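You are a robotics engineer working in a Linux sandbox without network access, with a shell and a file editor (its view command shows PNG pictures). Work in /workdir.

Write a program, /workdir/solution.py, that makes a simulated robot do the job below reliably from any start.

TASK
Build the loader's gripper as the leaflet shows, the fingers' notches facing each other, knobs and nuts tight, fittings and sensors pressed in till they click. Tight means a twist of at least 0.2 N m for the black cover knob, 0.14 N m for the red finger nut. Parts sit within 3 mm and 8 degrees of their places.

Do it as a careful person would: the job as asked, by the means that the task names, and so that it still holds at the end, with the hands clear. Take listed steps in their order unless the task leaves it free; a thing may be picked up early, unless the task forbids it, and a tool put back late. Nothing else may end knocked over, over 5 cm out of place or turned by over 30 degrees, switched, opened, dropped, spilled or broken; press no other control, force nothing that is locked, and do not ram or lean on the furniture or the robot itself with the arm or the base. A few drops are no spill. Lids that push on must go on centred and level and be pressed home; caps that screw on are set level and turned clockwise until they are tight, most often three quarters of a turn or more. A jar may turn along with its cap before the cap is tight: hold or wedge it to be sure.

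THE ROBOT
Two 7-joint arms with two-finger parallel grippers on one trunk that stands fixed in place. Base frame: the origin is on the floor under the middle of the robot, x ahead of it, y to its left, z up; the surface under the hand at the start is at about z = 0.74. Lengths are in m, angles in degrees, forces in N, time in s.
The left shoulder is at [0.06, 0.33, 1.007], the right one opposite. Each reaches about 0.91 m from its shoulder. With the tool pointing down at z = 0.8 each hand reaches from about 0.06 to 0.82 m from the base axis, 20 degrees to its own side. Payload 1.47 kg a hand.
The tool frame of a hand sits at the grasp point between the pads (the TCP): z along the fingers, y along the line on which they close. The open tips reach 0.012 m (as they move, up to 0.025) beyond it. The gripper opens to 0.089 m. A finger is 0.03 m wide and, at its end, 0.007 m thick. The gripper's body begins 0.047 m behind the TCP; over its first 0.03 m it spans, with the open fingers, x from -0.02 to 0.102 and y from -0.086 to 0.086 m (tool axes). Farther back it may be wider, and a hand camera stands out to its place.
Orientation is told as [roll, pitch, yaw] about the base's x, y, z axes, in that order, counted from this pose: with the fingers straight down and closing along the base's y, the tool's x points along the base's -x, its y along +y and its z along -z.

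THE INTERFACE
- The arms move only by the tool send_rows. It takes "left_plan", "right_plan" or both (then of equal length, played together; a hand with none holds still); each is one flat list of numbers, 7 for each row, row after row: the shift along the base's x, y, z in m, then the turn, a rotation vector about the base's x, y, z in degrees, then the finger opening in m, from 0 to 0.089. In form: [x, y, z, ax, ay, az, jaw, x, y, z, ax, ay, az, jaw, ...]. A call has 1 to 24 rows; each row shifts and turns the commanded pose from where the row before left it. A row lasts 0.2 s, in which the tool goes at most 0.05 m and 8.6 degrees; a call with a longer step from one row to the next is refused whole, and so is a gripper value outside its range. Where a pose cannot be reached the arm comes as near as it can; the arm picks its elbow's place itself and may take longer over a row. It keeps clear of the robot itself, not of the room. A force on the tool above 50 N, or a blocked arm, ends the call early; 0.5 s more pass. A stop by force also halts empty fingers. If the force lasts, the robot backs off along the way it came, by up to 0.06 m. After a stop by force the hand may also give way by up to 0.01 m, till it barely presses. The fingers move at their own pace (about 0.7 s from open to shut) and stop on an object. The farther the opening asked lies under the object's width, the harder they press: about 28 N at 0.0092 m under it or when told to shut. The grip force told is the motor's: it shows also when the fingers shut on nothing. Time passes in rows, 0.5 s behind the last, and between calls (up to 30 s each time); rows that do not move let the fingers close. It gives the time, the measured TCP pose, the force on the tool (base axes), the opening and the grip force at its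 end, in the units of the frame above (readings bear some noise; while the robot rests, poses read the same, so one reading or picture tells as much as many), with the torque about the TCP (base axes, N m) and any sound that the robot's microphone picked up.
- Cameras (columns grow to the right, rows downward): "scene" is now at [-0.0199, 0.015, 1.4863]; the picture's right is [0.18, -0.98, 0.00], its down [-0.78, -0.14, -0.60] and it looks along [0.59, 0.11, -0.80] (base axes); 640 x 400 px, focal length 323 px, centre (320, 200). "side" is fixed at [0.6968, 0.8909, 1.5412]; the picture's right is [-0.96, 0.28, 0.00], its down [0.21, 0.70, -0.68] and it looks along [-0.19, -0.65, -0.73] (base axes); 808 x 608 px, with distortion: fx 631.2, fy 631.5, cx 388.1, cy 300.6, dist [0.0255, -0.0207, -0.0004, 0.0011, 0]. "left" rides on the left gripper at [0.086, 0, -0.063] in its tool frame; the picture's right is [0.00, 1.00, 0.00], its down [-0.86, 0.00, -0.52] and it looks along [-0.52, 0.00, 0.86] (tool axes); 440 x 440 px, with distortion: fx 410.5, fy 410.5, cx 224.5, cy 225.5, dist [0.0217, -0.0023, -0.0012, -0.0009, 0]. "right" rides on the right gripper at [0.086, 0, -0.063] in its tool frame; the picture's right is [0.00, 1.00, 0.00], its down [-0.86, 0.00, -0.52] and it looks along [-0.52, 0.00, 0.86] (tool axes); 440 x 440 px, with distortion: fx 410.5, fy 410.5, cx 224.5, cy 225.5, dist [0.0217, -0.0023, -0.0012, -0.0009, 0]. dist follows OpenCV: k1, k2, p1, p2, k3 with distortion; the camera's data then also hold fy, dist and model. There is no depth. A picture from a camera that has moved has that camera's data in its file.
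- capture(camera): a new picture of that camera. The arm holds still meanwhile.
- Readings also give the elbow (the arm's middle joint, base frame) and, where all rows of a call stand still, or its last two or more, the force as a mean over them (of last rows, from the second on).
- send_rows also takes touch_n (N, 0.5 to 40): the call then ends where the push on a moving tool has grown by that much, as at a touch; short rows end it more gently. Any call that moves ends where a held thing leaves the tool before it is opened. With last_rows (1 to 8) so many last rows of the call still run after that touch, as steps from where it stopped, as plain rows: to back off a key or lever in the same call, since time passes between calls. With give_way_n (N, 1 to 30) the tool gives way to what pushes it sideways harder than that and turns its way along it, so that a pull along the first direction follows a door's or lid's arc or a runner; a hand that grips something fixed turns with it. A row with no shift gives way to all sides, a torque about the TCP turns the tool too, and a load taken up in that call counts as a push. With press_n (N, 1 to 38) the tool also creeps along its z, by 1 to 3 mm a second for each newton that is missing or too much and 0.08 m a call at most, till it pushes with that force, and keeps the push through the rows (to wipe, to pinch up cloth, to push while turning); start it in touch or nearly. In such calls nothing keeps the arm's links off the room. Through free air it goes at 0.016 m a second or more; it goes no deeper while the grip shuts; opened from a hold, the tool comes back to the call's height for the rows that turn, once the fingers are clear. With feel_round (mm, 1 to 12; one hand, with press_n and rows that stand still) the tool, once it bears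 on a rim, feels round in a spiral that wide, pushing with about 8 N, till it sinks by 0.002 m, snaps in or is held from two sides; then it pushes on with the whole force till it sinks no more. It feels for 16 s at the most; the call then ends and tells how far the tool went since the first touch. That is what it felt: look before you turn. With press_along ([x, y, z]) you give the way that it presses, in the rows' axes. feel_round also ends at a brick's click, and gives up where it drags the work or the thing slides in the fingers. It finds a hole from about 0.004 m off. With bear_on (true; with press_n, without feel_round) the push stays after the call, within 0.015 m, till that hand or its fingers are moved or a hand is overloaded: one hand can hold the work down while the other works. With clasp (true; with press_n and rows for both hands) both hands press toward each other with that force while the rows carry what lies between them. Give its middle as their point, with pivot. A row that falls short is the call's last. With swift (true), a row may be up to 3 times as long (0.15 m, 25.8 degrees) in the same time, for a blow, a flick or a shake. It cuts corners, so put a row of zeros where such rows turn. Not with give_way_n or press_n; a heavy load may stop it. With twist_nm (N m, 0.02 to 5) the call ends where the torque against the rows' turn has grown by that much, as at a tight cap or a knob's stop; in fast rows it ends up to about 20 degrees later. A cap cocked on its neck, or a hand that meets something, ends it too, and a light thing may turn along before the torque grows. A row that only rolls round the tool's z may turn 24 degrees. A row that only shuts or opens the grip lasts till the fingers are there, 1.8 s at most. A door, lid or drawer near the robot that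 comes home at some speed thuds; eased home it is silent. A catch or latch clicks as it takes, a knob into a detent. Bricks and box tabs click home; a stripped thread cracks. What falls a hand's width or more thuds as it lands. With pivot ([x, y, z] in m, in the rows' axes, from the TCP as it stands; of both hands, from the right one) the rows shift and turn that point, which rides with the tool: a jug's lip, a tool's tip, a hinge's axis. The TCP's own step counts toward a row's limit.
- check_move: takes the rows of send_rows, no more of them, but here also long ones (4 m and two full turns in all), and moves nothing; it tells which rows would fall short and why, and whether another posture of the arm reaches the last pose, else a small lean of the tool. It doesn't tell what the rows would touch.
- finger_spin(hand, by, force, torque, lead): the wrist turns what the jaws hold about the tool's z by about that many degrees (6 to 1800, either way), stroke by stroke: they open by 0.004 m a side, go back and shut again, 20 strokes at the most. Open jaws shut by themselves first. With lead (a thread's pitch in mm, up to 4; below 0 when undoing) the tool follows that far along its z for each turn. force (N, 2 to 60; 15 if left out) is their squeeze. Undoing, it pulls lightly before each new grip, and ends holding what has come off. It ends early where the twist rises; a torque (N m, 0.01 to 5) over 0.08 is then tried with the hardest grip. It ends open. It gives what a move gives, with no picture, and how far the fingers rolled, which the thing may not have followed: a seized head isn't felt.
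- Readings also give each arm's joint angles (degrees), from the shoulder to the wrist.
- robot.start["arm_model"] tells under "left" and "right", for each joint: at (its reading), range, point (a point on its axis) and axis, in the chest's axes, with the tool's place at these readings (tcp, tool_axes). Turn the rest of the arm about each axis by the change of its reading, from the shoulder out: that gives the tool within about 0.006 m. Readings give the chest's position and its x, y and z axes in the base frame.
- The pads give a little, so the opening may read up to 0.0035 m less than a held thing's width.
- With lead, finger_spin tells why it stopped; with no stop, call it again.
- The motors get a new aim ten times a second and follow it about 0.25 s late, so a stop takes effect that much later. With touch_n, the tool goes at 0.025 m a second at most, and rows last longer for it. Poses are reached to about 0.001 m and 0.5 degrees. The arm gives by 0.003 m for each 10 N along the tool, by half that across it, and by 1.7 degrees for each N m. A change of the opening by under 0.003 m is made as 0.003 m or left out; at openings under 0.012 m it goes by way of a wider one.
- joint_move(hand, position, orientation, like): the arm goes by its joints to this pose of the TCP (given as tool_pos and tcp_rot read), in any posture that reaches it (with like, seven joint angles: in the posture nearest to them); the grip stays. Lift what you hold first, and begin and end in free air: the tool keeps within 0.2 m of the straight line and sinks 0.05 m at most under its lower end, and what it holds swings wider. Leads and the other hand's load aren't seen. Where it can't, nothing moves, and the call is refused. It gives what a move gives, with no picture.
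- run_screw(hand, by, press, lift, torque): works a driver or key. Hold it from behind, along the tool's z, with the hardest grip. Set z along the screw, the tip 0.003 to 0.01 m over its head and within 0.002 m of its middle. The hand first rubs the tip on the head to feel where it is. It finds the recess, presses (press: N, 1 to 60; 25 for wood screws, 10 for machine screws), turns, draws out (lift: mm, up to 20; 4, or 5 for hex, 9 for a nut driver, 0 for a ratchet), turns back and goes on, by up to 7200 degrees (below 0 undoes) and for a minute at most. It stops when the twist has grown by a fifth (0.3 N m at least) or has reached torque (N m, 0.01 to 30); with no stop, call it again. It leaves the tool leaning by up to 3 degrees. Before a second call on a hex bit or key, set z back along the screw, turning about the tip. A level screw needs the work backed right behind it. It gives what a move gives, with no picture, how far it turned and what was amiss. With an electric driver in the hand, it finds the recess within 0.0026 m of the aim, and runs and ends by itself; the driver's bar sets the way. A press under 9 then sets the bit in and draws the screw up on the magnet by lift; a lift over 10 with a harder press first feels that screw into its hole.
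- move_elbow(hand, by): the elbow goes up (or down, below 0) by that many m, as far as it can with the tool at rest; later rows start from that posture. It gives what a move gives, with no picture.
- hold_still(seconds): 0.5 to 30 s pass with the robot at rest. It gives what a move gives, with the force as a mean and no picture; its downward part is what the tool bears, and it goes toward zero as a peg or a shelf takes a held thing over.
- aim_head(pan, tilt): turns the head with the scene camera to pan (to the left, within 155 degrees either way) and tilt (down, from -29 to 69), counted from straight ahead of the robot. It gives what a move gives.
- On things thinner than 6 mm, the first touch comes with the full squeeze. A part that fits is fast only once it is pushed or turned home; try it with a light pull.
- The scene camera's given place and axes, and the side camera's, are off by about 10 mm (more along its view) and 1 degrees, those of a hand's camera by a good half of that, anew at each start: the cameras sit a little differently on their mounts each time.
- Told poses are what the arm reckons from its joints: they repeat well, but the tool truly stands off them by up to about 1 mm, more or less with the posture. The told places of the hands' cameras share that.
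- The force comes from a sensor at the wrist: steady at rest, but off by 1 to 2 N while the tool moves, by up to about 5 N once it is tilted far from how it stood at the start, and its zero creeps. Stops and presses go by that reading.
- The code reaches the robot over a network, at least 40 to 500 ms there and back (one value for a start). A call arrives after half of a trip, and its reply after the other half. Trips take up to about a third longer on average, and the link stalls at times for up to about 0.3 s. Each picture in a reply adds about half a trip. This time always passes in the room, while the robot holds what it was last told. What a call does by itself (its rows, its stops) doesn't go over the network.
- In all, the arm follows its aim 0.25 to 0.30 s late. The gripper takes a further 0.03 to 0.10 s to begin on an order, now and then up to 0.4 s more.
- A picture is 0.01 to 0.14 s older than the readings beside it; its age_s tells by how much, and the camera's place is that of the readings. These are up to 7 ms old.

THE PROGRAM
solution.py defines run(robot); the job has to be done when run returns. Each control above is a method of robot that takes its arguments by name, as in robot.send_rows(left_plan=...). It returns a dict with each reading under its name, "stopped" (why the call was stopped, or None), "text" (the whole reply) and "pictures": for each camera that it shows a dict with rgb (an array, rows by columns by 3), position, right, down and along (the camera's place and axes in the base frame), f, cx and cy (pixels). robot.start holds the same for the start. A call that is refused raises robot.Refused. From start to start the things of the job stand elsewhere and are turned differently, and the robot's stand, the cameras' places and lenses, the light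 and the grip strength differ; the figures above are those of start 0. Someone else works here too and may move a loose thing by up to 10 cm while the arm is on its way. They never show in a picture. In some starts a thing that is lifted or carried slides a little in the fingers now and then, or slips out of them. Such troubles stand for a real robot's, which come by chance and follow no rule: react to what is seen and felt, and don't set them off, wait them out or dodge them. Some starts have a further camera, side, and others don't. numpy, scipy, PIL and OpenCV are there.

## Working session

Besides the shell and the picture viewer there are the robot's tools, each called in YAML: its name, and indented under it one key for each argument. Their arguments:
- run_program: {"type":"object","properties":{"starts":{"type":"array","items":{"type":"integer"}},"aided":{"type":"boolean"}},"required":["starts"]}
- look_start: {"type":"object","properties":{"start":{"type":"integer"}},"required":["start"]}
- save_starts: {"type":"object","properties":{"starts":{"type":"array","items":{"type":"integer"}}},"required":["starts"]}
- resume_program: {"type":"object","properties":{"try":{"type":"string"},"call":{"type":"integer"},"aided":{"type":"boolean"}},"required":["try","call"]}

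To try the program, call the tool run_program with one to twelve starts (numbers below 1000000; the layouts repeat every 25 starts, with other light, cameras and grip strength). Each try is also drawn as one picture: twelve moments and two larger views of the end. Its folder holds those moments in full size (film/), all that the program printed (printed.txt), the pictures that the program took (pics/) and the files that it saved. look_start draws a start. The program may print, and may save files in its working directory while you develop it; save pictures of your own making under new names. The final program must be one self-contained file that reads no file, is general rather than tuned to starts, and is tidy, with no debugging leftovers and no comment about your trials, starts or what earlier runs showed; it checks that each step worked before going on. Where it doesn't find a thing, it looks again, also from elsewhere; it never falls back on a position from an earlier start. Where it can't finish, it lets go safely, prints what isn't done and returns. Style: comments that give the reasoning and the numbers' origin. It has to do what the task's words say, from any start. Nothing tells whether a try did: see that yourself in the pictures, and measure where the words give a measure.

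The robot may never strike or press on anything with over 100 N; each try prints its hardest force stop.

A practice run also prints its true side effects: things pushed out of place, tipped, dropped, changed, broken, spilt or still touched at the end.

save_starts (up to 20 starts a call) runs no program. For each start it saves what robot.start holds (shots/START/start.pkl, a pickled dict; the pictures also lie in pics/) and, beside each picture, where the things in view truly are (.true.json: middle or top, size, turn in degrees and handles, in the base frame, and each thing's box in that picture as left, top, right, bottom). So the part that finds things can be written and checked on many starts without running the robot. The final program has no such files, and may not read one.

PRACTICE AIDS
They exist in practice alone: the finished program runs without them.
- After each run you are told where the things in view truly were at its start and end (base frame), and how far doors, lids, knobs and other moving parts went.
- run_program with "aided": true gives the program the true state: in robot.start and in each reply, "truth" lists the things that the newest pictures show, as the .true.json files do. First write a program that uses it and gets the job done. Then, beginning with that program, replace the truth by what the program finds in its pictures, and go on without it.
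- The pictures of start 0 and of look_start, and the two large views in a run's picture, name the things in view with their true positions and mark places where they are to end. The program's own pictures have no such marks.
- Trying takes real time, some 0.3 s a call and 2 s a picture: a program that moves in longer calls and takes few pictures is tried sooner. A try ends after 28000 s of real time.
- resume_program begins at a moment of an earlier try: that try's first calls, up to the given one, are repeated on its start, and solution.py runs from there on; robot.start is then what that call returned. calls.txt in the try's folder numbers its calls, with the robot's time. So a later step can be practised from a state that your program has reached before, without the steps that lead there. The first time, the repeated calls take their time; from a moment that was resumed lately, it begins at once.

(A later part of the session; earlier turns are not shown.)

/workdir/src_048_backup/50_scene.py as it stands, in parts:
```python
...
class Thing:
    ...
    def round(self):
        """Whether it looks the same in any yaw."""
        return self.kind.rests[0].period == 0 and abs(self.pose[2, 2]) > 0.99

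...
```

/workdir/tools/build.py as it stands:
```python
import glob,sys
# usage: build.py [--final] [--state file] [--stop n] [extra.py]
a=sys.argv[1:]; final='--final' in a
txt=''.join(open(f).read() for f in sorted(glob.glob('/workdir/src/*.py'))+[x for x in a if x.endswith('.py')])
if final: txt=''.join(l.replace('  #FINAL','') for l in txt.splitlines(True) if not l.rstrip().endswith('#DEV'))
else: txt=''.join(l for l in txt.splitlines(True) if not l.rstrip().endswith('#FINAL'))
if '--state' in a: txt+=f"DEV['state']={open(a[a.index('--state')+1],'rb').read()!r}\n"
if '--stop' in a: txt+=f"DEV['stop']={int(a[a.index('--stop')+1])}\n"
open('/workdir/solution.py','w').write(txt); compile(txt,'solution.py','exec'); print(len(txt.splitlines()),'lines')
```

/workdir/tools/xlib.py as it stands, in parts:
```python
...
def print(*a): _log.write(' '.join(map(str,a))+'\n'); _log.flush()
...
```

```bash
cd /workdir && cp backup_final_d.py solution.py; grep -E "calibration|TROUBLE" runs/050_start202/log.txt | cut -c1-250; awk '/^STEP 6 /,/^STEP 7 /' runs/050_start202/log.txt | grep -E "touch_n|error| rack |sits|left [0-9]|load|free|pregrasp|TROUBLE" | cut -c1-215 | head -42
```

```text
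calibration [ 1.5779  7.8631  0.0253 -0.3128 -2.428  -2.0308 -1.3757 -0.0299 -0.6546  0.3598 -4.7808  1.4643 -1.1919  0.4038 -0.2206  0.3374] rms [0.1947 0.1736 0.1459 0.1455 0.1603 0.1659]
TROUBLE the left arm fell short 
  plan left 0.6805 0 [0.6204 0.1031 0.7957] 0.038
    pregrasp riser 0.8685 [-0.5089 -0.1831  0.    ] -0.05897
    #344 t=661.5 l 7 {'touch_n': 5} [491.4  19.3 766.3] [0.0, 0.0, 103.8] e [-0.4  0.4 -0.8] F [-0.3  0.  -0.1] Mz 0 w 0.038 [ 34  29   1 114  -1  37 -40]
    load riser 0.835 [-0.3627  0.1594  0.1715] [-0.0058  0.0121  0.0193]
    free riser 0.909 0.9173 [-0.0163  0.0488 -0.0247] [-0.0027  0.2969  0.002 ] 
    load riser 0.909 [-0.0606  0.0505  0.0005] [-0.0034  0.017   0.0029]
    error [-0.3909  0.2357  0.0367] [-0.0543  0.0103 -0.0152] (np.float64(0.9236929776278056), 291) first 0.92
    rack 0.8715 [-0.0195 -0.0141 -0.    ] at [ 0.339  -0.4313  0.    ]
    free riser 0.8975 0.9025 [-0.0269 -0.0357 -0.02  ] [-0.0034  0.4399  0.0035] 
    load riser 0.8975 [-0.0771 -0.0203  0.0062] [-0.0009  0.0181  0.0005]
    #356 t=677.5 l 24 {'touch_n': 4} [620.8 102.7 845.2] [-0.1, -0.2, 89.9] e [ 0.   0.5 24.4] F [-0.1  0.4  0.1] Mz -0.02 w 0.026 [ 20  33   2  92  -2  55 -67] stopped in row 10 (left hand): the force on the tool c
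    left 4 [-0.1838 -0.252  -0.    ] 22.69 [-0.1  0.4  0.1]
    #357 t=679.9 l 18 {'touch_n': 10} [620.7 103.  845. ] [-0.1, 0.2, 89.9] e [-0.1  0.3 25.2] F [-0.9  0.7  0.4] Mz 0 w 0.026 [ 20  33   2  92  -1  55 -67] stopped in row 7 (left hand): the force on the tool change
    left 10 [-0.4837 -0.1509 -0.    ] 22.49 [-0.9  0.7  0.4]
    #358 t=682.2 l 17 {'touch_n': 12} [620.8 102.8 845.2] [-0.1, 0.3, 89.9] e [ 0.1 -0.2 24.8] F [-0.6  0.5  0.3] Mz -0.01 w 0.026 [ 20  33   2  92  -1  55 -67] stopped in row 7 (left hand): the force on the tool ch
    left 12 [-0.2838 -0.2518 -0.    ] 22.69 [-0.6  0.5  0.3]
    free riser 0.9144 0.9179 [-0.0143  0.0143  0.0973] [ 0.0002  0.1179 -0.0012] 
    load riser 0.9144 [0.0123 0.0112 0.0599] [-0.0012  0.0066  0.001 ]
    error [-0.5703  0.043   0.0292] [-0.057  -0.0091 -0.0412] (np.float64(0.9243502400797652), 329) first 0.92
    rack 0.8665 [-0.0052 -0.0109 -0.    ] at [ 0.0499 -0.7687 -0.    ]
    free riser 0.9016 0.9042 [-0.0307 -0.0337 -0.0432] [-0.0058  0.3405  0.0062] 
    load riser 0.9016 [-0.0851 -0.0242 -0.0049] [-0.0014  0.0142  0.0011]
    #364 t=691.7 l 24 {'touch_n': 4} [621.  102.3 845.8] [-0.1, -0.2, 89.4] e [ 0.1 -0.1 24.9] F [-0.3  0.6  0.2] Mz 0 w 0.026 [ 20  33   3  92  -2  55 -67] stopped in row 11 (left hand): the force on the tool chang
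    left 4 [-0.3369 -0.3136 -0.    ] 23.23 [-0.3  0.6  0.2]
    #365 t=694.2 l 18 {'touch_n': 10} [620.9 102.3 845.7] [-0.1, -0.3, 89.9] e [-0.1  0.  25.3] F [-0.5  0.7  0.1] Mz -0.01 w 0.026 [ 20  33   3  92  -2  55 -67] stopped in row 8 (left hand): the force on the tool c
    left 10 [-0.3365 -0.2134 -0.    ] 23.13 [-0.5  0.7  0.1]
    #366 t=696.8 l 18 {'touch_n': 12} [621.1 102.4 845.9] [-0.2, 0.2, 89.9] e [ 0.2  0.1 25.6] F [-0.4  0.5  0.4] Mz 0 w 0.026 [ 20  33   3  92  -2  55 -67] stopped in row 8 (left hand): the force on the tool change
    left 12 [-0.4374 -0.4134 -0.    ] 23.33 [-0.4  0.5  0.4]
    free riser 0.9186 0.9214 [-0.0139  0.0374  0.096 ] [ 0.0013  0.0644 -0.0034] 
    load riser 0.9186 [0.0191 0.0354 0.057 ] [ 0.0001  0.0028 -0.0007]
    error [-0.6596  0.2505  0.1719] [-0.0401 -0.0037 -0.0445] (np.float64(0.9150724458477729), 342) first 0.92
    rack 0.858 [-0.0051 -0.0009  0.    ] at [-0.0913 -0.7908  0.    ]
    free riser 0.8919 0.8961 [-0.0236 -0.0079 -0.0294] [-0.0039  0.2931  0.0052] 
    load riser 0.8919 [-0.0644 -0.0042 -0.0004] [-0.0016  0.0108  0.0019]
    #372 t=705.9 l 24 {'touch_n': 4} [620.8 103.7 845.3] [-0.1, 0.2, 89.4] e [-0.  -0.9 24.2] F [-0.2 -0.2  0.2] Mz 0 w 0.026 [ 19  33   4  92  -2  55 -67] stopped in row 11 (left hand): the force on the tool change
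    left 4 [ 0.2412 -0.1519 -0.    ] 22.53 [-0.2 -0.2  0.2]
    #373 t=710.2 l 17 {'touch_n': 10} [620.7 104.4 822.2] [-0.1, -0.2, 89.9] e [-0.1  0.7  1.5] F [-0.5  0.2  1.8] Mz 0 w 0.026 [ 19  35   3  93  -3  52 -66]
    left 10 [-0.4459 -0.001   0.    ] -0.5679 [-0.5  0.2  1.8]
    error [-0.6653  0.0981  0.1191] [-0.0422 -0.0022 -0.0098] (np.float64(0.9044034389627699), 286) first 0.90
    rack 0.8773 [0.1171 0.2255 0.    ] at [ 1.4778 -0.6661 -0.    ]
    sits left riser 0.9156 [ 0.2961 -0.0546 -0.1327] [-0.0399 -0.0463  0.1252]
```

```bash
cd /workdir && cmp solution.py backup_final_d.py && n=$(grep -n "TROUBLE" runs/050_start202/log.txt | head -1 | cut -d: -f1); grep -n "^STEP" runs/050_start202/log.txt | awk -F: -v n=$n '$1<n' | tail -1; sed -n "$((n-5)),$((n+3))p" runs/050_start202/log.txt | cut -c1-230; python3 - <<'E'
import glob,re,collections
st=collections.defaultdict(list)
for f in sorted(glob.glob('/workdir/runs/0[345]*/log.txt')):
    name=None
    for l in open(f):
        m=re.match(r'STEP \d+ (?:left |right )?(.*) at',l)
        if m: name=m.group(1); st[name].append([f[14:26],0]); continue
        if name and re.match(r'\s+left 4 ',l): st[name][-1][1]+=1
for k,v in st.items(): print(k,sorted(collections.Counter(n for _,n in v).items()),[a for a,n in v if n>2])
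E
```

```text
991:STEP 12 left fitting at #690 call 689 real 1016
    #698 t=1315.7 l joints [ 62.  41.   7.  88. -18.  46.  38.] [ 335.4 -256.5  804.8] [-4.4, 9.2, 139.2] e [ 0.4 -0.2  0.2] F [-0.5  0.3 -0.1] Mz -0.02 w 0.0308 [ 61  41   7  88 -18  46  38]
    #699 t=1317.4 l joints [ 69.  48.   3.  76. -35.  62.  73.] [ 352.1 -252.9  804.2] [-18.4, 21.0, 159.0] e [-0.  -0.4 -0.4] F [-0.5  0.1 -0.2] Mz -0.02 w 0.0308 [ 70  48   3  76 -34  62  72]
    #700 t=1319.0 l joints [ 76.  56.   0.  67. -49.  72. 101.] [ 372.4 -258.3  803.2] [-18.2, 43.0, 175.8] e [0.1 0.  0.3] F [-0.2 -0.1 -0.1] Mz -0.02 w 0.0308 [ 76  56  -1  68 -48  72 101]
joint_move refused left [ 0.3805 -0.2697  0.7977] [   0.       60.     -160.9619] [ 80.      64.5612  -2.0221  59.6254 -59.0185  78.7724 123.1262] it found no way there; nothing moved
    #702 t=1320.4 l 3  [ 373.5 -259.1  802.8] [-17.9, 44.1, 176.3] e [-7.  10.6  5.1] F [-0.4  0.   0.3] Mz -0.03 w 0.0308 [ 77  56  -2  67 -48  72 102] left hand out of reach, approached as far as the arm can: row 1 (row 1: the a
TROUBLE the left arm fell short 
    #703 t=1321.9 l 3  [ 372.8 -258.2  841.5] [-17.9, 44.0, 176.3] e [-7.7 11.5  3.8] F [-0.6 -0.1  0. ] Mz -0.04 w 0.0308 [ 73  53   6  68 -53  77 101]
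    #704 t=1323.0 l joints [ 73.  53.   6.  68. -53.  77. 101.] [ 372.9 -258.6  841.1] [-17.9, 44.1, 176.3] e [ 0.1 -0.4 -0.4] F [-0.4  0.1  0.3] Mz -0.04 w 0.0308 [ 73  53   5  67 -53  77 101]
    #705 t=1324.0 r joints [-28. -44.  -8. 148.  15.  51. -41.] [ 379.4 -499.6 1062.1] [0.0, 30.8, 179.9] e [0.3 0.2 0.2] F [ 0.1  0.4 -0.3] Mz -0.07 w 0.0884 [-28 -44  -8 148  15  51 -41]
pinion [(1, 32), (2, 1)] []
rack [(1, 66)] []
cover [(1, 29), (2, 2), (3, 2)] ['042_start152', '045_start176']
knob [(0, 1), (1, 65)] []
riser [(1, 59), (2, 2), (3, 4), (6, 1)] ['034_start151', '042_start106', '042_start151', '046_start184', '050_start202']
notched finger [(1, 66)] []
nut [(0, 1), (1, 67)] []
fitting [(1, 68)] []
sensor [(0, 2), (1, 64), (2, 1), (3, 1), (13, 1)] ['045_start173', '046_start184']
```

```bash
cd /workdir && python3 - <<'E'
import glob,re,numpy as np
def nums(s): return [float(x) for x in re.findall(r'-?\d+\.?\d*(?:e-?\d+)?',s)]
rows=[]
for f in sorted(glob.glob('/workdir/runs/0[345]*/log.txt')):
    name=None; seq=[]
    def flush():
        if name and 'riser' in name and len(seq)>1: print(f[14:26],name,' | '.join(seq))
    for l in open(f):
        m=re.match(r'STEP \d+ (.*) at',l)
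        if m: flush(); name=m.group(1); seq=[]; continue
        if not name or 'riser' not in name: continue
        if re.match(r'\s+rack .* at',l): at=nums(l.split(' at ')[1])
        if 'touch_n' in l: hand=l.split()[2]; rot=nums(l.split('] [')[1].split(']')[0])
        m=re.match(r'\s+left (\d+) (.*)',l)
        if m:
            v=nums(m.group(2))
            seq.append((f'({hand} yaw{rot[2]:.0f} rk{at[1]:.1f}) ' if m.group(1)=='4' else '')+f'{v[0]:.1f},{v[1]:.1f}:{v[3]:.0f}')
    flush()
E
```

```text
030_start123 left riser (l yaw90 rk-0.1) -0.2,-0.5:23 | -0.3,-0.5:22 | 0.0,-0.5:-1
030_start124 right riser (l yaw90 rk0.2) -0.2,0.2:23 | 0.0,0.2:23 | 0.0,0.3:-1
030_start125 left riser (l yaw89 rk-0.3) -0.3,-0.7:23 | -0.3,-0.8:22 | -0.5,-0.6:-1
030_start125 right riser (l yaw90 rk0.1) -0.1,-0.6:23 | -0.0,-0.7:-0
030_start129 left riser (r yaw-90 rk-0.4) 3.7,-0.1:23 | 3.4,-0.3:22 | -0.2,-0.2:-1
030_start129 right riser (r yaw-90 rk0.2) 0.1,0.0:23 | 0.2,0.0:23 | 0.5,0.4:0
030_start131 left riser (l yaw90 rk0.2) -0.5,0.1:22 | 0.4,-0.2:-0
030_start131 right riser (l yaw90 rk-0.4) -0.0,0.1:22 | 0.3,0.4:-0
030_start132 left riser (l yaw90 rk-0.2) 3.8,-0.4:23 | 3.5,-0.7:22 | -0.3,-0.6:-0
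034_start140 left riser (l yaw90 rk-0.4) -0.3,-0.2:23 | -0.2,-0.3:23 | -0.2,-0.3:23 | (l yaw90 rk-0.6) -0.2,-0.0:23 | -0.3,-0.0:22 | -0.1,-0.1:-1
034_start151 right riser (r yaw-180 rk0.7) -8.9,-1.0:24 | -8.5,-1.1:23 | -8.7,-0.9:23 | (r yaw-180 rk1.0) -8.3,-0.3:25 | -8.9,-0.5:23 | -8.0,-0.0:25 | (r yaw180 rk0.9) 0.5,-0.5:-0
042_start102 left riser (l yaw90 rk-0.6) -0.1,-0.0:22 | -0.2,0.2:22 | 0.5,-0.4:22 | (l yaw90 rk-0.8) -0.5,-0.2:23 | -0.4,-0.2:23 | 0.4,-0.1:-1
042_start102 right riser (l yaw90 rk0.7) -0.6,-0.1:22 | 0.3,-0.1:-0
042_start103 right riser (r yaw-90 rk0.1) -0.8,0.2:23 | -0.3,0.3:23 | 0.7,0.3:-0
042_start104 left riser (l yaw90 rk-0.3) -0.4,-0.1:23 | -0.6,-0.2:22 | -0.5,0.1:-0
042_start104 right riser (r yaw-90 rk0.5) -0.3,0.2:23 | -0.1,0.5:22 | -0.1,0.8:-0
042_start106 left riser (l yaw90 rk0.0) 0.1,-1.2:23 | -0.1,-1.2:23 | -0.3,-0.9:22 | (l yaw90 rk-0.6) -0.6,-0.4:23 | 0.3,-0.7:23 | -0.1,-0.2:22 | (l yaw90 rk-0.8) 0.6,-0.7:23 | 0.5,-0.6:23 | 0.7,-0.1:22 | (l yaw90 rk-0.8) 0.1,0.2:24 | 0.6,-0.8:24 | 0.9,-0.8:24 | (l yaw90 rk-0.8) -0.2,0.3:24 | -0.2,0.9:23 | 0.1,0.7:24 | (l yaw90 rk-0.9) -0.4,-1.0:23 | 0.5,-0.9:-0
042_start106 right riser (r yaw-90 rk0.2) -0.3,0.3:23 | 0.7,0.9:22 | 0.2,0.4:-0
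042_start107 left riser (l yaw90 rk-0.5) 3.8,-0.2:22 | -0.3,-0.2:-0
042_start110 left riser (l yaw90 rk0.1) -0.2,-0.2:22 | 0.1,0.2:-0
042_start111 right riser (r yaw-90 rk0.5) -0.5,-0.1:23 | 0.2,0.2:-0
042_start111 left riser (r yaw-90 rk0.6) 3.5,0.4:23 | -0.7,0.4:-1
042_start111 right riser (r yaw-90 rk0.3) -0.5,-0.0:23 | -0.2,0.3:-0
042_start151 left riser (l yaw90 rk-0.1) -0.2,-0.2:23 | -0.0,-0.7:22 | 0.1,-0.5:-1
042_start151 right riser (r yaw-180 rk-0.0) -8.7,0.0:24 | -8.6,-0.2:24 | -8.7,0.5:23 | (r yaw-180 rk0.4) -8.5,-0.2:24 | -8.7,-0.5:23 | -8.4,-0.4:23 | (r yaw-180 rk0.5) 0.1,-0.2:-0
042_start152 left riser (l yaw90 rk-0.3) -0.1,-0.4:23 | -0.2,-0.8:23 | 0.2,-0.3:0
042_start156 right riser (r yaw-90 rk0.8) -0.4,-0.1:23 | -0.1,0.1:22 | 0.6,0.2:-0
045_start173 right riser (r yaw-90 rk0.3) 4.3,0.6:23 | 4.1,0.6:22 | 0.3,0.2:-0
045_start176 left riser (l yaw89 rk-0.5) -0.7,-0.3:22 | 0.2,-0.2:-1
045_start176 right riser (r yaw-180 rk-0.1) -9.3,-0.3:23 | -8.8,-0.2:22 | 0.2,-0.2:-0
046_start173 left riser (l yaw90 rk-0.0) -0.2,-0.5:23 | -0.5,-0.6:22 | -0.0,-0.2:-0
046_start176 left riser (l yaw90 rk-0.7) -0.7,-0.6:22 | -0.0,-0.4:22 | 0.9,0.0:-1
046_start181 right riser (r yaw-90 rk0.2) -0.9,0.2:22 | -0.7,0.1:-0
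046_start182 left riser (r yaw-90 rk0.5) 3.8,0.6:23 | -0.1,0.9:-0
046_start182 right riser (r yaw-90 rk-0.1) -0.5,0.9:23 | -0.6,1.1:22 | 0.4,0.3:-1
046_start184 left riser (l yaw90 rk-0.6) 0.2,-0.6:24 | 0.0,-0.5:23 | -0.5,-0.5:23 | (l yaw90 rk-0.7) -0.0,-0.3:23 | -0.0,-0.4:23 | -0.2,-0.5:23 | (l yaw90 rk-0.7) 0.8,-0.3:23 | 1.0,-0.0:23 | -0.2,-0.2:-0
050_start202 left riser (l yaw90 rk-0.4) -0.2,-0.3:23 | -0.5,-0.2:22 | -0.3,-0.3:23 | (l yaw89 rk-0.8) -0.3,-0.3:23 | -0.3,-0.2:23 | -0.4,-0.4:23 | (l yaw89 rk-0.8) 0.2,-0.2:23 | -0.4,-0.0:-1
050_start202 right riser (l yaw90 rk0.3) -0.6,0.1:23 | -0.4,-0.3:22 | -0.6,-0.1:-1
```

```bash
cd /workdir && python3 tools/build.py --final && cmp solution.py backup_final_d.py && echo "final d in place"; ls -d runs/*_start2{09,1?,20} 2>/dev/null
```

```text
2586 lines
final d in place
```

run_program:
  starts: [209,210,211,212,213,214,215,216,217,218,219,220]

```text
start 209: the program ran to its end; ended at 1512 s after 900 calls; force stops 0; side effects: none; picture: runs/051_start209/film.png
truly, at the start (base frame, m): brass pinion middle [0.373, 0.28, 0.754], turned 106.0 degrees; slotted cover middle [0.714, 0.357, 0.757], turned -82.0 degrees; rack slide middle [0.818, 0.334, 0.767], turned 109.0 degrees; blue riser block middle [0.554, -0.299, 0.746], turned 79.0 degrees; notched finger middle [0.634, -0.446, 0.747], turned -38.0 degrees; rack slide middle [0.533, 0.226, 0.767], turned 75.0 degrees; blue riser block middle [0.391, -0.05, 0.746], turned 74.0 degrees; notched finger middle [0.444, -0.113, 0.747], turned -20.0 degrees; black cover knob middle [0.697, 0.036, 0.748], turned 68.0 degrees; red finger nut middle [0.531, 0.107, 0.748], turned -54.0 degrees; brass air fitting middle [0.832, -0.25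, 0.748], turned 90.0 degrees; orange jaw sensor middle [0.744, 0.106, 0.748], turned -65.0 degrees; black cover knob middle [0.334, 0.133, 0.748], turned -124.0 degrees; red finger nut middle [0.568, -0.136, 0.748], turned 4.0 degrees; brass air fitting middle [0.427, -0.279, 0.748], turned -116.0 degrees; orange jaw sensor middle [0.881, -0.32, 0.748], turned -101.0 degrees
truly, at the end (base frame, m): brass pinion middle [0.62, 0.05, 0.79], turned 94.0 degrees; slotted cover middle [0.62, 0.05, 0.791], turned -90.0 degrees; rack slide middle [0.62, 0.067, 0.803], turned 90.0 degrees; blue riser block middle [0.62, -0.003, 0.801], turned 177.0 degrees; notched finger middle [0.62, 0.009, 0.814], turned -90.0 degrees; rack slide middle [0.62, 0.034, 0.803], turned -91.0 degrees; blue riser block middle [0.62, 0.104, 0.801], turned 0.0 degrees; notched finger middle [0.62, 0.093, 0.814], turned 90.0 degrees; black cover knob middle [0.62, -0.048, 0.802], turned -8.0 degrees; red finger nut middle [0.62, 0.104, 0.83], turned 117.0 degrees; brass air fitting middle [0.57, 0.024, 0.774], turned 90.0 degrees; orange jaw sensor middle [0.57, 0.13, 0.78], turned -162.0 degrees; black cover knob middle [0.62, 0.148, 0.802], turned -146.0 degrees; red finger nut middle [0.62, -0.003, 0.83], turned 11.0 degrees; brass air fitting middle [0.57, 0.076, 0.774], turned 90.0 degrees; orange jaw sensor middle [0.57, -0.03, 0.78], turned 179.0 degrees
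The gripper is built.

start 210: the program ran to its end; ended at 1385 s after 810 calls; force stops 0; side effects: none; picture: runs/051_start210/film.png
truly, at the start (base frame, m): brass pinion middle [0.731, -0.025, 0.754], turned 63.0 degrees; slotted cover middle [0.725, 0.206, 0.757], turned -90.0 degrees; rack slide middle [0.454, 0.228, 0.767], turned -73.0 degrees; blue riser block middle [0.72, -0.075, 0.746], turned -98.0 degrees; notched finger middle [0.438, -0.095, 0.747], turned 35.0 degrees; rack slide middle [0.555, 0.124, 0.767], turned 7.0 degrees; blue riser block middle [0.731, -0.474, 0.746], turned 163.0 degrees; notched finger middle [0.556, -0.43, 0.747], turned -104.0 degrees; black cover knob middle [0.651, 0.124, 0.748], turned -51.0 degrees; red finger nut middle [0.608, -0.522, 0.748], turned -108.0 degrees; brass air fitting middle [0.422, -0.325, 0.748], turned -118.0 degrees; orange jaw sensor middle [0.642, -0.283, 0.748], turned 97.0 degrees; black cover knob middle [0.485, -0.001, 0.748], turned -135.0 degrees; red finger nut middle [0.375, -0.232, 0.748], turned -84.0 degrees; brass air fitting middle [0.497, -0.204, 0.748], turned -144.0 degrees; orange jaw sensor middle [0.721, -0.183, 0.748], turned 80.0 degrees
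truly, at the end (base frame, m): brass pinion middle [0.62, -0.05, 0.79], turned 61.0 degrees; slotted cover middle [0.62, -0.05, 0.791], turned -90.0 degrees; rack slide middle [0.62, -0.032, 0.803], turned 90.0 degrees; blue riser block middle [0.621, 0.005, 0.801], turned -1.0 degrees; notched finger middle [0.62, -0.007, 0.814], turned 89.0 degrees; rack slide middle [0.62, -0.066, 0.803], turned -90.0 degrees; blue riser block middle [0.62, -0.103, 0.801], turned -90.0 degrees; notched finger middle [0.62, -0.091, 0.814], turned -90.0 degrees; black cover knob middle [0.62, 0.048, 0.802], turned -55.0 degrees; red finger nut middle [0.62, -0.103, 0.83], turned -72.0 degrees; brass air fitting middle [0.57, -0.076, 0.774], turned 89.0 degrees; orange jaw sensor middle [0.57, -0.13, 0.78], turned 169.0 degrees; black cover knob middle [0.62, -0.148, 0.802], turned -129.0 degrees; red finger nut middle [0.62, 0.005, 0.83], turned -45.0 degrees; brass air fitting middle [0.57, -0.024, 0.774], turned 90.0 degrees; orange jaw sensor middle [0.57, 0.03, 0.78], turned 171.0 degrees
Trouble: the nut is no longer where it was seen
The gripper is built.

start 211: the program ran to its end; ended at 441 s after 223 calls; force stops 0; side effects: none; picture: runs/051_start211/film.png
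truly, at the start (base frame, m): brass pinion middle [0.752, -0.02, 0.754], turned 68.0 degrees; slotted cover middle [0.673, 0.219, 0.757], turned -91.0 degrees; rack slide middle [0.432, -0.067, 0.767], turned 40.0 degrees; blue riser block middle [0.75, -0.141, 0.746], turned -32.0 degrees; notched finger middle [0.373, -0.217, 0.747], turned -66.0 degrees; rack slide middle [0.41, 0.315, 0.767], turned -141.0 degrees; blue riser block middle [0.512, -0.176, 0.746], turned 23.0 degrees; notched finger middle [0.504, 0.028, 0.747], turned -88.0 degrees; black cover knob middle [0.685, -0.052, 0.748], turned -72.0 degrees; red finger nut middle [0.642, -0.36, 0.748], turned -126.0 degrees; brass air fitting middle [0.73, 0.028, 0.748], turned 109.0 degrees; orange jaw sensor middle [0.575, -0.296, 0.748], turned -81.0 degrees; black cover knob middle [0.607, 0.255, 0.748], turned -88.0 degrees; red finger nut middle [0.451, -0.235, 0.748], turned 156.0 degrees; brass air fitting middle [0.45, -0.351, 0.748], turned -136.0 degrees; orange jaw sensor middle [0.639, -0.452, 0.748], turned -83.0 degrees
truly, at the end (base frame, m): brass pinion middle [0.752, -0.02, 0.754], turned 68.0 degrees; slotted cover middle [0.673, 0.219, 0.757], turned -91.0 degrees; rack slide middle [0.432, -0.067, 0.767], turned 40.0 degrees; blue riser block middle [0.75, -0.141, 0.746], turned -32.0 degrees; notched finger middle [0.373, -0.217, 0.747], turned -66.0 degrees; rack slide middle [0.41, 0.315, 0.767], turned -141.0 degrees; blue riser block middle [0.512, -0.176, 0.746], turned 23.0 degrees; notched finger middle [0.504, 0.028, 0.747], turned -88.0 degrees; black cover knob middle [0.685, -0.052, 0.748], turned -72.0 degrees; red finger nut middle [0.642, -0.36, 0.748],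 turned -126.0 degrees; brass air fitting middle [0.73, 0.028, 0.748], turned 109.0 degrees; orange jaw sensor middle [0.575, -0.296, 0.748], turned -81.0 degrees; black cover knob middle [0.607, 0.255, 0.748], turned -88.0 degrees; red finger nut middle [0.451, -0.235, 0.748], turned 156.0 degrees; brass air fitting middle [0.45, -0.351, 0.748], turned -136.0 degrees; orange jaw sensor middle [0.639, -0.452, 0.748], turned -83.0 degrees
Trouble: the mat is out of sight
Trouble: the mat is out of sight
Trouble: the mat is out of sight
Trouble: the mat is out of sight
Trouble: the mat is out of sight
Trouble: the mat is out of sight
Trouble: the mat is out of sight
Trouble: the mat is out of sight
Not done: pinion, left rack, right rack, cover, left knob, right knob, left riser, right riser, left notched finger, right notched finger, left nut, right nut, left fitting, right fitting, left sensor, right sensor.

start 212: the program ran to its end; ended at 1708 s after 975 calls; force stops 0; side effects: none; picture: runs/051_start212/film.png
truly, at the start (base frame, m): brass pinion middle [0.738, -0.086, 0.754], turned -127.0 degrees; slotted cover middle [0.693, 0.207, 0.757], turned -91.0 degrees; rack slide middle [0.367, 0.173, 0.767], turned 160.0 degrees; blue riser block middle [0.762, -0.258, 0.746], turned -30.0 degrees; notched finger middle [0.521, -0.304, 0.747], turned 13.0 degrees; rack slide middle [0.592, 0.142, 0.767], turned 118.0 degrees; blue riser block middle [0.763, -0.474, 0.746], turned 133.0 degrees; notched finger middle [0.435, 0.026, 0.747], turned 154.0 degrees; black cover knob middle [0.504, -0.009, 0.748], turned -126.0 degrees; red finger nut middle [0.42, -0.372, 0.748], turned 172.0 degrees; brass air fitting middle [0.654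, -0.265, 0.748], turned -21.0 degrees; orange jaw sensor middle [0.5, -0.234, 0.748], turned 169.0 degrees; black cover knob middle [0.489, -0.108, 0.748], turned 126.0 degrees; red finger nut middle [0.619, -0.539, 0.748], turned -167.0 degrees; brass air fitting middle [0.643, -0.471, 0.748], turned -123.0 degrees; orange jaw sensor middle [0.707, -0.232, 0.748], turned 104.0 degrees
truly, at the end (base frame, m): brass pinion middle [0.619, -0.1, 0.79], turned 146.0 degrees; slotted cover middle [0.62, -0.1, 0.791], turned -90.0 degrees; rack slide middle [0.62, -0.084, 0.803], turned 90.0 degrees; blue riser block middle [0.62, -0.047, 0.801], turned 90.0 degrees; notched finger middle [0.62, -0.059, 0.814], turned 90.0 degrees; rack slide middle [0.62, -0.115, 0.803], turned -91.0 degrees; blue riser block middle [0.62, -0.153, 0.801], turned -89.0 degrees; notched finger middle [0.619, -0.141, 0.814], turned -90.0 degrees; black cover knob middle [0.62, -0.002, 0.802], turned -130.0 degrees; red finger nut middle [0.62, -0.047, 0.83], turned -105.0 degrees; brass air fitting middle [0.57, -0.074, 0.774], turned 90.0 degrees; orange jaw sensor middle [0.57, -0.18, 0.78], turned 159.0 degrees; black cover knob middle [0.62, -0.198, 0.802], turned 139.0 degrees; red finger nut middle [0.62, -0.152, 0.83], turned -134.0 degrees; brass air fitting middle [0.57, -0.126, 0.774], turned 90.0 degrees; orange jaw sensor middle [0.57, -0.02, 0.78], turned -179.0 degrees
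Trouble: the pinion slipped out of the fingers
Trouble: the rack is no longer where it was seen
The gripper is built.

start 213: the program ran to its end; ended at 1600 s after 926 calls; force stops 0; side effects: none; picture: runs/051_start213/film.png
truly, at the start (base frame, m): brass pinion middle [0.505, 0.098, 0.754], turned -82.0 degrees; slotted cover middle [0.685, 0.416, 0.757], turned -84.0 degrees; rack slide middle [0.373, 0.097, 0.767], turned -46.0 degrees; blue riser block middle [0.42, -0.019, 0.746], turned 177.0 degrees; notched finger middle [0.443, -0.198, 0.747], turned 33.0 degrees; rack slide middle [0.341, 0.311, 0.767], turned 96.0 degrees; blue riser block middle [0.491, -0.05, 0.746], turned -63.0 degrees; notched finger middle [0.461, -0.298, 0.747], turned -45.0 degrees; black cover knob middle [0.525, 0.292, 0.748], turned 102.0 degrees; red finger nut middle [0.514, -0.157, 0.748], turned 55.0 degrees; brass air fitting middle [0.527, -0.107, 0.748], turned 166.0 degrees; orange jaw sensor middle [0.626, -0.222, 0.748], turned 172.0 degrees; black cover knob middle [0.588, 0.501, 0.748], turned 110.0 degrees; red finger nut middle [0.698, 0.006, 0.748], turned 5.0 degrees; brass air fitting middle [0.636, -0.102, 0.748], turned 107.0 degrees; orange jaw sensor middle [0.859, -0.086, 0.748], turned -86.0 degrees
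truly, at the end (base frame, m): brass pinion middle [0.62, 0.1, 0.79], turned -65.0 degrees; slotted cover middle [0.62, 0.099, 0.791], turned 90.0 degrees; rack slide middle [0.62, 0.084, 0.803], turned -90.0 degrees; blue riser block middle [0.62, 0.152, 0.801], turned 89.0 degrees; notched finger middle [0.62, 0.059, 0.814], turned -91.0 degrees; rack slide middle [0.62, 0.115, 0.803], turned 90.0 degrees; blue riser block middle [0.62, 0.047, 0.801], turned -1.0 degrees; notched finger middle [0.62, 0.14, 0.814], turned 90.0 degrees; black cover knob middle [0.62, 0.002, 0.802], turned 36.0 degrees; red finger nut middle [0.62, 0.047, 0.83], turned 69.0 degrees; brass air fitting middle [0.57, 0.074, 0.774], turned 90.0 degrees; orange jaw sensor middle [0.57, 0.02, 0.78], turned 173.0 degrees; black cover knob middle [0.62, 0.198, 0.802], turned 37.0 degrees; red finger nut middle [0.62, 0.152, 0.83], turned 20.0 degrees; brass air fitting middle [0.57, 0.126, 0.774], turned 90.0 degrees; orange jaw sensor middle [0.57, 0.18, 0.78], turned -149.0 degrees
The gripper is built.

start 214: the program ran to its end; ended at 1483 s after 881 calls; force stops 0; side effects: none; picture: runs/051_start214/film.png
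truly, at the start (base frame, m): brass pinion middle [0.51, 0.083, 0.754], turned 157.0 degrees; slotted cover middle [0.747, 0.262, 0.757], turned -81.0 degrees; rack slide middle [0.454, 0.444, 0.767], turned -136.0 degrees; blue riser block middle [0.752, -0.092, 0.746], turned 177.0 degrees; notched finger middle [0.441, 0.062, 0.747], turned -74.0 degrees; rack slide middle [0.598, 0.393, 0.767], turned -91.0 degrees; blue riser block middle [0.599, -0.4, 0.746], turned 37.0 degrees; notched finger middle [0.498, -0.303, 0.747], turned 136.0 degrees; black cover knob middle [0.518, 0.237, 0.748], turned 147.0 degrees; red finger nut middle [0.738, -0.427, 0.748], turned -110.0 degrees; brass air fitting middle [0.533, -0.234, 0.748], turned -155.0 degrees; orange jaw sensor middle [0.47, -0.047, 0.748], turned 110.0 degrees; black cover knob middle [0.419, 0.351, 0.748], turned -162.0 degrees; red finger nut middle [0.594, -0.223, 0.748], turned -57.0 degrees; brass air fitting middle [0.564, -0.172, 0.748], turned 90.0 degrees; orange jaw sensor middle [0.366, -0.304, 0.748], turned -93.0 degrees
truly, at the end (base frame, m): brass pinion middle [0.62, 0.0, 0.79], turned 157.0 degrees; slotted cover middle [0.62, 0.0, 0.791], turned -90.0 degrees; rack slide middle [0.62, 0.016, 0.803], turned 89.0 degrees; blue riser block middle [0.62, 0.053, 0.801], turned 179.0 degrees; notched finger middle [0.62, 0.041, 0.814], turned 89.0 degrees; rack slide middle [0.62, -0.016, 0.803], turned -90.0 degrees; blue riser block middle [0.619, -0.053, 0.801], turned 90.0 degrees; notched finger middle [0.62, -0.041, 0.814], turned -90.0 degrees; black cover knob middle [0.62, -0.098, 0.802], turned 83.0 degrees; red finger nut middle [0.62, -0.053, 0.83], turned -59.0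 degrees; brass air fitting middle [0.57, 0.026, 0.774], turned 89.0 degrees; orange jaw sensor middle [0.57, 0.08, 0.78], turned 171.0 degrees; black cover knob middle [0.62, 0.098, 0.802], turned 127.0 degrees; red finger nut middle [0.62, 0.053, 0.83], turned -34.0 degrees; brass air fitting middle [0.57, -0.026, 0.774], turned 91.0 degrees; orange jaw sensor middle [0.57, -0.08, 0.78], turned 71.0 degrees
Trouble: the sensor is no longer where it was seen
The gripper is built.

start 215: the program ran to its end; ended at 1539 s after 1011 calls; force stops 0; side effects: none; picture: runs/051_start215/film.png
truly, at the start (base frame, m): brass pinion middle [0.698, 0.162, 0.754], turned 114.0 degrees; slotted cover middle [0.717, 0.339, 0.757], turned -81.0 degrees; rack slide middle [0.302, 0.186, 0.767], turned -121.0 degrees; blue riser block middle [0.701, 0.042, 0.746], turned 94.0 degrees; notched finger middle [0.399, 0.064, 0.747], turned -106.0 degrees; rack slide middle [0.6, 0.431, 0.767], turned 6.0 degrees; blue riser block middle [0.533, -0.325, 0.746], turned -132.0 degrees; notched finger middle [0.798, -0.259, 0.747], turned -52.0 degrees; black cover knob middle [0.426, 0.162, 0.748], turned -146.0 degrees; red finger nut middle [0.751, -0.14, 0.748], turned -102.0 degrees; brass air fitting middle [0.752, 0.129, 0.748], turned 101.0 degrees; orange jaw sensor middle [0.573, -0.228, 0.748], turned -76.0 degrees; black cover knob middle [0.628, 0.307, 0.748], turned -45.0 degrees; red finger nut middle [0.583, -0.298, 0.748], turned 59.0 degrees; brass air fitting middle [0.696, -0.005, 0.748], turned -18.0 degrees; orange jaw sensor middle [0.638, -0.156, 0.748], turned -43.0 degrees
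truly, at the end (base frame, m): brass pinion middle [0.62, 0.05, 0.79], turned 103.0 degrees; slotted cover middle [0.62, 0.05, 0.791], turned -90.0 degrees; rack slide middle [0.62, 0.035, 0.803], turned -91.0 degrees; blue riser block middle [0.62, 0.103, 0.801], turned 0.0 degrees; notched finger middle [0.62, 0.091, 0.814], turned 90.0 degrees; rack slide middle [0.62, 0.066, 0.803], turned 90.0 degrees; blue riser block middle [0.62, -0.002, 0.801], turned 1.0 degrees; notched finger middle [0.62, 0.01, 0.814], turned -89.0 degrees; black cover knob middle [0.62, -0.048, 0.802], turned 174.0 degrees; red finger nut middle [0.62, 0.103, 0.83], turned -79.0 degrees; brass air fitting middle [0.57, 0.076, 0.774], turned -89.0 degrees; orange jaw sensor middle [0.57, 0.13, 0.78], turned 168.0 degrees; black cover knob middle [0.62, 0.148, 0.802], turned -98.0 degrees; red finger nut middle [0.62, -0.002, 0.83], turned 7.0 degrees; brass air fitting middle [0.57, 0.024, 0.774], turned 91.0 degrees; orange jaw sensor middle [0.57, -0.03, 0.78], turned -21.0 degrees
Trouble: the fitting slipped out of the fingers
Trouble: the sensor slipped out of the fingers
The gripper is built.

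start 216: the program ran to its end; ended at 1566 s after 920 calls; force stops 0; side effects: none; picture: runs/051_start216/film.png
truly, at the start (base frame, m): brass pinion middle [0.598, 0.355, 0.754], turned 135.0 degrees; slotted cover middle [0.692, 0.383, 0.757], turned -94.0 degrees; rack slide middle [0.465, 0.082, 0.767], turned 142.0 degrees; blue riser block middle [0.686, -0.401, 0.746], turned -41.0 degrees; notched finger middle [0.374, -0.232, 0.747], turned 40.0 degrees; rack slide middle [0.435, 0.474, 0.767], turned 114.0 degrees; blue riser block middle [0.456, -0.06, 0.746], turned -74.0 degrees; notched finger middle [0.448, -0.151, 0.747], turned 39.0 degrees; black cover knob middle [0.567, 0.452, 0.748], turned -33.0 degrees; red finger nut middle [0.591, -0.253, 0.748], turned -99.0 degrees; brass air fitting middle [0.69, -0.043, 0.748], turned -15.0 degrees; orange jaw sensor middle [0.602, -0.117, 0.748], turned -109.0 degrees; black cover knob middle [0.443, 0.204, 0.748], turned -92.0 degrees; red finger nut middle [0.79, -0.22, 0.748], turned -112.0 degrees; brass air fitting middle [0.625, -0.193, 0.748], turned 38.0 degrees; orange jaw sensor middle [0.539, -0.094, 0.748], turned -95.0 degrees
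truly, at the end (base frame, m): brass pinion middle [0.62, 0.1, 0.79], turned 104.0 degrees; slotted cover middle [0.62, 0.101, 0.791], turned 90.0 degrees; rack slide middle [0.62, 0.085, 0.803], turned -90.0 degrees; blue riser block middle [0.621, 0.048, 0.801], turned 90.0 degrees; notched finger middle [0.621, 0.059, 0.814], turned -89.0 degrees; rack slide middle [0.62, 0.115, 0.803], turned 89.0 degrees; blue riser block middle [0.62, 0.152, 0.801], turned -90.0 degrees; notched finger middle [0.62, 0.14, 0.814], turned 90.0 degrees; black cover knob middle [0.62, 0.198, 0.802], turned -97.0 degrees; red finger nut middle [0.62, 0.048, 0.83], turned -76.0 degrees; brass air fitting middle [0.57, 0.126, 0.774], turned 91.0 degrees; orange jaw sensor middle [0.57, 0.02, 0.78], turned -158.0 degrees; black cover knob middle [0.62, 0.002, 0.802], turned -142.0 degrees; red finger nut middle [0.62, 0.152, 0.83], turned -46.0 degrees; brass air fitting middle [0.57, 0.074, 0.774], turned 91.0 degrees; orange jaw sensor middle [0.57, 0.18, 0.78], turned 165.0 degrees
The gripper is built.

start 217: the program ran to its end; ended at 1676 s after 913 calls; force stops 0; side effects: none; picture: runs/051_start217/film.png
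truly, at the start (base frame, m): brass pinion middle [0.537, -0.226, 0.754], turned -63.0 degrees; slotted cover middle [0.683, 0.229, 0.757], turned -90.0 degrees; rack slide middle [0.58, 0.161, 0.767], turned 22.0 degrees; blue riser block middle [0.449, -0.239, 0.746], turned 36.0 degrees; notched finger middle [0.549, -0.41, 0.747], turned -27.0 degrees; rack slide middle [0.402, 0.117, 0.767], turned -44.0 degrees; blue riser block middle [0.461, -0.072, 0.746], turned -144.0 degrees; notched finger middle [0.422, -0.35, 0.747], turned -25.0 degrees; black cover knob middle [0.601, 0.249, 0.748], turned -28.0 degrees; red finger nut middle [0.703, -0.188, 0.748], turned 79.0 degrees; brass air fitting middle [0.542, -0.306, 0.748], turned -76.0 degrees; orange jaw sensor middle [0.812, -0.377, 0.748], turned -7.0 degrees; black cover knob middle [0.459, 0.23, 0.748], turned 120.0 degrees; red finger nut middle [0.704, -0.014, 0.748], turned -55.0 degrees; brass air fitting middle [0.435, -0.179, 0.748], turned 110.0 degrees; orange jaw sensor middle [0.857, -0.324, 0.748], turned -45.0 degrees
truly, at the end (base frame, m): brass pinion middle [0.62, -0.05, 0.79], turned -51.0 degrees; slotted cover middle [0.62, -0.05, 0.791], turned -90.0 degrees; rack slide middle [0.62, -0.034, 0.803], turned 90.0 degrees; blue riser block middle [0.619, -0.102, 0.801], turned 89.0 degrees; notched finger middle [0.619, -0.09, 0.814], turned -90.0 degrees; rack slide middle [0.62, -0.065, 0.803], turned -91.0 degrees; blue riser block middle [0.62, 0.003, 0.801], turned -91.0 degrees; notched finger middle [0.62, -0.009, 0.814], turned 90.0 degrees; black cover knob middle [0.62, 0.048, 0.802], turned -98.0 degrees; red finger nut middle [0.62, -0.102, 0.83], turned 101.0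 degrees; brass air fitting middle [0.57, -0.024, 0.774], turned 89.0 degrees; orange jaw sensor middle [0.57, -0.13, 0.78], turned 170.0 degrees; black cover knob middle [0.62, -0.148, 0.802], turned 96.0 degrees; red finger nut middle [0.62, 0.003, 0.83], turned -124.0 degrees; brass air fitting middle [0.57, -0.076, 0.774], turned 89.0 degrees; orange jaw sensor middle [0.57, 0.03, 0.78], turned 170.0 degrees
The gripper is built.

start 218: the program ran to its end; ended at 1429 s after 823 calls; force stops 0; side effects: none; picture: runs/051_start218/film.png
truly, at the start (base frame, m): brass pinion middle [0.415, -0.07, 0.754], turned -43.0 degrees; slotted cover middle [0.706, 0.268, 0.757], turned -61.0 degrees; rack slide middle [0.575, 0.161, 0.767], turned -82.0 degrees; blue riser block middle [0.711, -0.026, 0.746], turned -139.0 degrees; notched finger middle [0.48, -0.175, 0.747], turned 51.0 degrees; rack slide middle [0.298, 0.071, 0.767], turned 24.0 degrees; blue riser block middle [0.484, -0.43, 0.746], turned 80.0 degrees; notched finger middle [0.361, -0.35, 0.747], turned 168.0 degrees; black cover knob middle [0.448, 0.058, 0.748], turned 159.0 degrees; red finger nut middle [0.702, -0.141, 0.748], turned 82.0 degrees; brass air fitting middle [0.458, -0.302, 0.748], turned -71.0 degrees; orange jaw sensor middle [0.522, -0.277, 0.748], turned -61.0 degrees; black cover knob middle [0.532, 0.308, 0.748], turned 61.0 degrees; red finger nut middle [0.622, -0.284, 0.748], turned 5.0 degrees; brass air fitting middle [0.385, -0.255, 0.748], turned 31.0 degrees; orange jaw sensor middle [0.557, -0.373, 0.748], turned 109.0 degrees
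truly, at the end (base frame, m): brass pinion middle [0.62, -0.05, 0.79], turned -28.0 degrees; slotted cover middle [0.62, -0.05, 0.791], turned -90.0 degrees; rack slide middle [0.62, -0.034, 0.803], turned 90.0 degrees; blue riser block middle [0.621, 0.003, 0.801], turned -90.0 degrees; notched finger middle [0.621, -0.009, 0.814], turned 90.0 degrees; rack slide middle [0.62, -0.066, 0.803], turned -90.0 degrees; blue riser block middle [0.62, -0.103, 0.801], turned -179.0 degrees; notched finger middle [0.62, -0.091, 0.814], turned -89.0 degrees; black cover knob middle [0.62, -0.148, 0.802], turned 144.0 degrees; red finger nut middle [0.62, 0.003, 0.83], turned 131.0 degrees; brass air fitting middle [0.57, -0.076, 0.774], turned 91.0 degrees; orange jaw sensor middle [0.57, 0.03, 0.78], turned -170.0 degrees; black cover knob middle [0.62, 0.048, 0.802], turned -10.0 degrees; red finger nut middle [0.62, -0.103, 0.83], turned 26.0 degrees; brass air fitting middle [0.57, -0.024, 0.774], turned 90.0 degrees; orange jaw sensor middle [0.57, -0.13, 0.78], turned 163.0 degrees
The gripper is built.

start 219: the program ran to its end; ended at 1317 s after 820 calls; force stops 0; side effects: none; picture: runs/051_start219/film.png
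truly, at the start (base frame, m): brass pinion middle [0.461, -0.009, 0.754], turned -130.0 degrees; slotted cover middle [0.7, 0.221, 0.757], turned -85.0 degrees; rack slide middle [0.512, 0.225, 0.767], turned -26.0 degrees; blue riser block middle [0.691, -0.511, 0.746], turned -155.0 degrees; notched finger middle [0.542, -0.482, 0.747], turned 7.0 degrees; rack slide middle [0.816, 0.282, 0.767], turned -140.0 degrees; blue riser block middle [0.51, -0.29, 0.746], turned 77.0 degrees; notched finger middle [0.488, -0.222, 0.747], turned -161.0 degrees; black cover knob middle [0.482, 0.147, 0.748], turned -112.0 degrees; red finger nut middle [0.528, -0.383, 0.748], turned 108.0 degrees; brass air fitting middle [0.602, -0.348, 0.748], turned -38.0 degrees; orange jaw sensor middle [0.718, -0.142, 0.748], turned 92.0 degrees; black cover knob middle [0.555, 0.127, 0.748], turned 94.0 degrees; red finger nut middle [0.71, -0.197, 0.748], turned -130.0 degrees; brass air fitting middle [0.401, -0.296, 0.748], turned -91.0 degrees; orange jaw sensor middle [0.606, -0.252, 0.748], turned 81.0 degrees
truly, at the end (base frame, m): brass pinion middle [0.62, -0.05, 0.79], turned -115.0 degrees; slotted cover middle [0.62, -0.05, 0.791], turned -90.0 degrees; rack slide middle [0.62, -0.065, 0.803], turned -91.0 degrees; blue riser block middle [0.62, -0.102, 0.801], turned -91.0 degrees; notched finger middle [0.62, -0.091, 0.814], turned -90.0 degrees; rack slide middle [0.62, -0.034, 0.803], turned 90.0 degrees; blue riser block middle [0.62, 0.003, 0.801], turned 179.0 degrees; notched finger middle [0.62, -0.009, 0.814], turned 90.0 degrees; black cover knob middle [0.62, 0.048, 0.802], turned -142.0 degrees; red finger nut middle [0.62, -0.102, 0.83], turned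 144.0 degrees; brass air fitting middle [0.57, -0.076, 0.774], turned 91.0 degrees; orange jaw sensor middle [0.57, 0.03, 0.78], turned 172.0 degrees; black cover knob middle [0.62, -0.148, 0.802], turned 100.0 degrees; red finger nut middle [0.62, 0.003, 0.83], turned -166.0 degrees; brass air fitting middle [0.57, -0.024, 0.774], turned 90.0 degrees; orange jaw sensor middle [0.57, -0.13, 0.78], turned 170.0 degrees
The gripper is built.

start 220: the program ran to its end; ended at 1550 s after 975 calls; force stops 0; side effects: none; picture: runs/051_start220/film.png
truly, at the start (base frame, m): brass pinion middle [0.413, 0.141, 0.754], turned -145.0 degrees; slotted cover middle [0.705, 0.428, 0.757], turned -98.0 degrees; rack slide middle [0.532, 0.362, 0.767], turned -177.0 degrees; blue riser block middle [0.725, 0.113, 0.746], turned -119.0 degrees; notched finger middle [0.623, -0.097, 0.747], turned 54.0 degrees; rack slide middle [0.396, 0.524, 0.767], turned -167.0 degrees; blue riser block middle [0.548, -0.05, 0.746], turned 107.0 degrees; notched finger middle [0.572, -0.192, 0.747], turned 93.0 degrees; black cover knob middle [0.487, 0.071, 0.748], turned -69.0 degrees; red finger nut middle [0.67, -0.268, 0.748], turned -115.0 degrees; brass air fitting middle [0.539, 0.257, 0.748], turned 1.0 degrees; orange jaw sensor middle [0.51, 0.188, 0.748], turned 60.0 degrees; black cover knob middle [0.384, 0.207, 0.748], turned 110.0 degrees; red finger nut middle [0.748, 0.027, 0.748], turned 14.0 degrees; brass air fitting middle [0.758, -0.165, 0.748], turned 36.0 degrees; orange jaw sensor middle [0.779, -0.317, 0.748], turned -39.0 degrees
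truly, at the end (base frame, m): brass pinion middle [0.619, 0.15, 0.79], turned -130.0 degrees; slotted cover middle [0.62, 0.151, 0.791], turned 90.0 degrees; rack slide middle [0.62, 0.135, 0.803], turned -91.0 degrees; blue riser block middle [0.62, 0.202, 0.801], turned 90.0 degrees; notched finger middle [0.621, 0.19, 0.814], turned 91.0 degrees; rack slide middle [0.62, 0.165, 0.803], turned 89.0 degrees; blue riser block middle [0.62, 0.098, 0.801], turned 180.0 degrees; notched finger middle [0.62, 0.11, 0.814], turned -90.0 degrees; black cover knob middle [0.62, 0.052, 0.802], turned -87.0 degrees; red finger nut middle [0.62, 0.098, 0.83], turned -52.0 degrees; brass air fitting middle [0.57, 0.124, 0.774], turned 90.0 degrees; orange jaw sensor middle [0.57, 0.23, 0.78], turned -170.0 degrees; black cover knob middle [0.62, 0.248, 0.802], turned 83.0 degrees; red finger nut middle [0.62, 0.202, 0.83], turned 168.0 degrees; brass air fitting middle [0.57, 0.176, 0.774], turned 89.0 degrees; orange jaw sensor middle [0.57, 0.07, 0.78], turned 170.0 degrees
Trouble: the pinion is no longer where it was seen
Trouble: the rack slipped out of the fingers
The gripper is built.
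```

```bash
cd /workdir
ls runs/051_start211/pics/*.png | sed 's/.*\///' | head -24 | tr '\n' ' '; python3 - <<'E'
import cv2,glob,numpy as np,os
fs=sorted(glob.glob('runs/051_start211/pics/*_left.png')+glob.glob('runs/051_start211/pics/*_right.png'),key=lambda p:int(os.path.basename(p).split('_')[0]))[:12]
ims=[]
for f in fs:
    im=cv2.imread(f); b,g,r=np.moveaxis(np.log(cv2.GaussianBlur(im.astype(np.float32),(0,0),.7)+6),-1,0); u,v=r-g,b-g
    print(os.path.basename(f),'median u,v,g',np.median(u).round(2),np.median(v).round(2),np.median(g).round(2),((u+v<-.2)&(abs(u-v)<.4)&(g>3.6)).sum())
    im=cv2.resize(im,(300,300)); cv2.putText(im,os.path.basename(f),(4,16),0,.5,(0,255,255),1); ims.append(im)
cv2.imwrite('v/a.png',np.vstack([np.hstack(ims[i:i+4]) for i in (0,4,8)]))
E
```

```text
000_left.png 000_right.png 000_scene.png 000_side.png 004_left.png 006_left.png 009_left.png 011_left.png 014_left.png 016_left.png 019_right.png 021_right.png 024_right.png 026_right.png 029_right.png 031_right.png 037_left.png 040_left.png 043_left.png 045_left.png 048_left.png 050_left.png 053_right.png 055_right.png 000_left.png median u,v,g -0.2 -0.15 4.65 130224
000_right.png median u,v,g -0.49 0.01 4.76 4927
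004_left.png median u,v,g -0.2 -0.15 4.71 130952
006_left.png median u,v,g -0.19 -0.15 4.72 119964
009_left.png median u,v,g -0.19 -0.15 4.83 141801
011_left.png median u,v,g -0.02 -0.06 4.68 86183
014_left.png median u,v,g -0.19 -0.15 4.77 152382
016_left.png median u,v,g -0.2 -0.16 4.75 177277
019_right.png median u,v,g -0.49 0.01 4.82 595
021_right.png median u,v,g -0.48 0.01 4.82 2299
024_right.png median u,v,g -0.46 0.02 4.81 2877
026_right.png median u,v,g -0.3 0.11 4.8 3375
```

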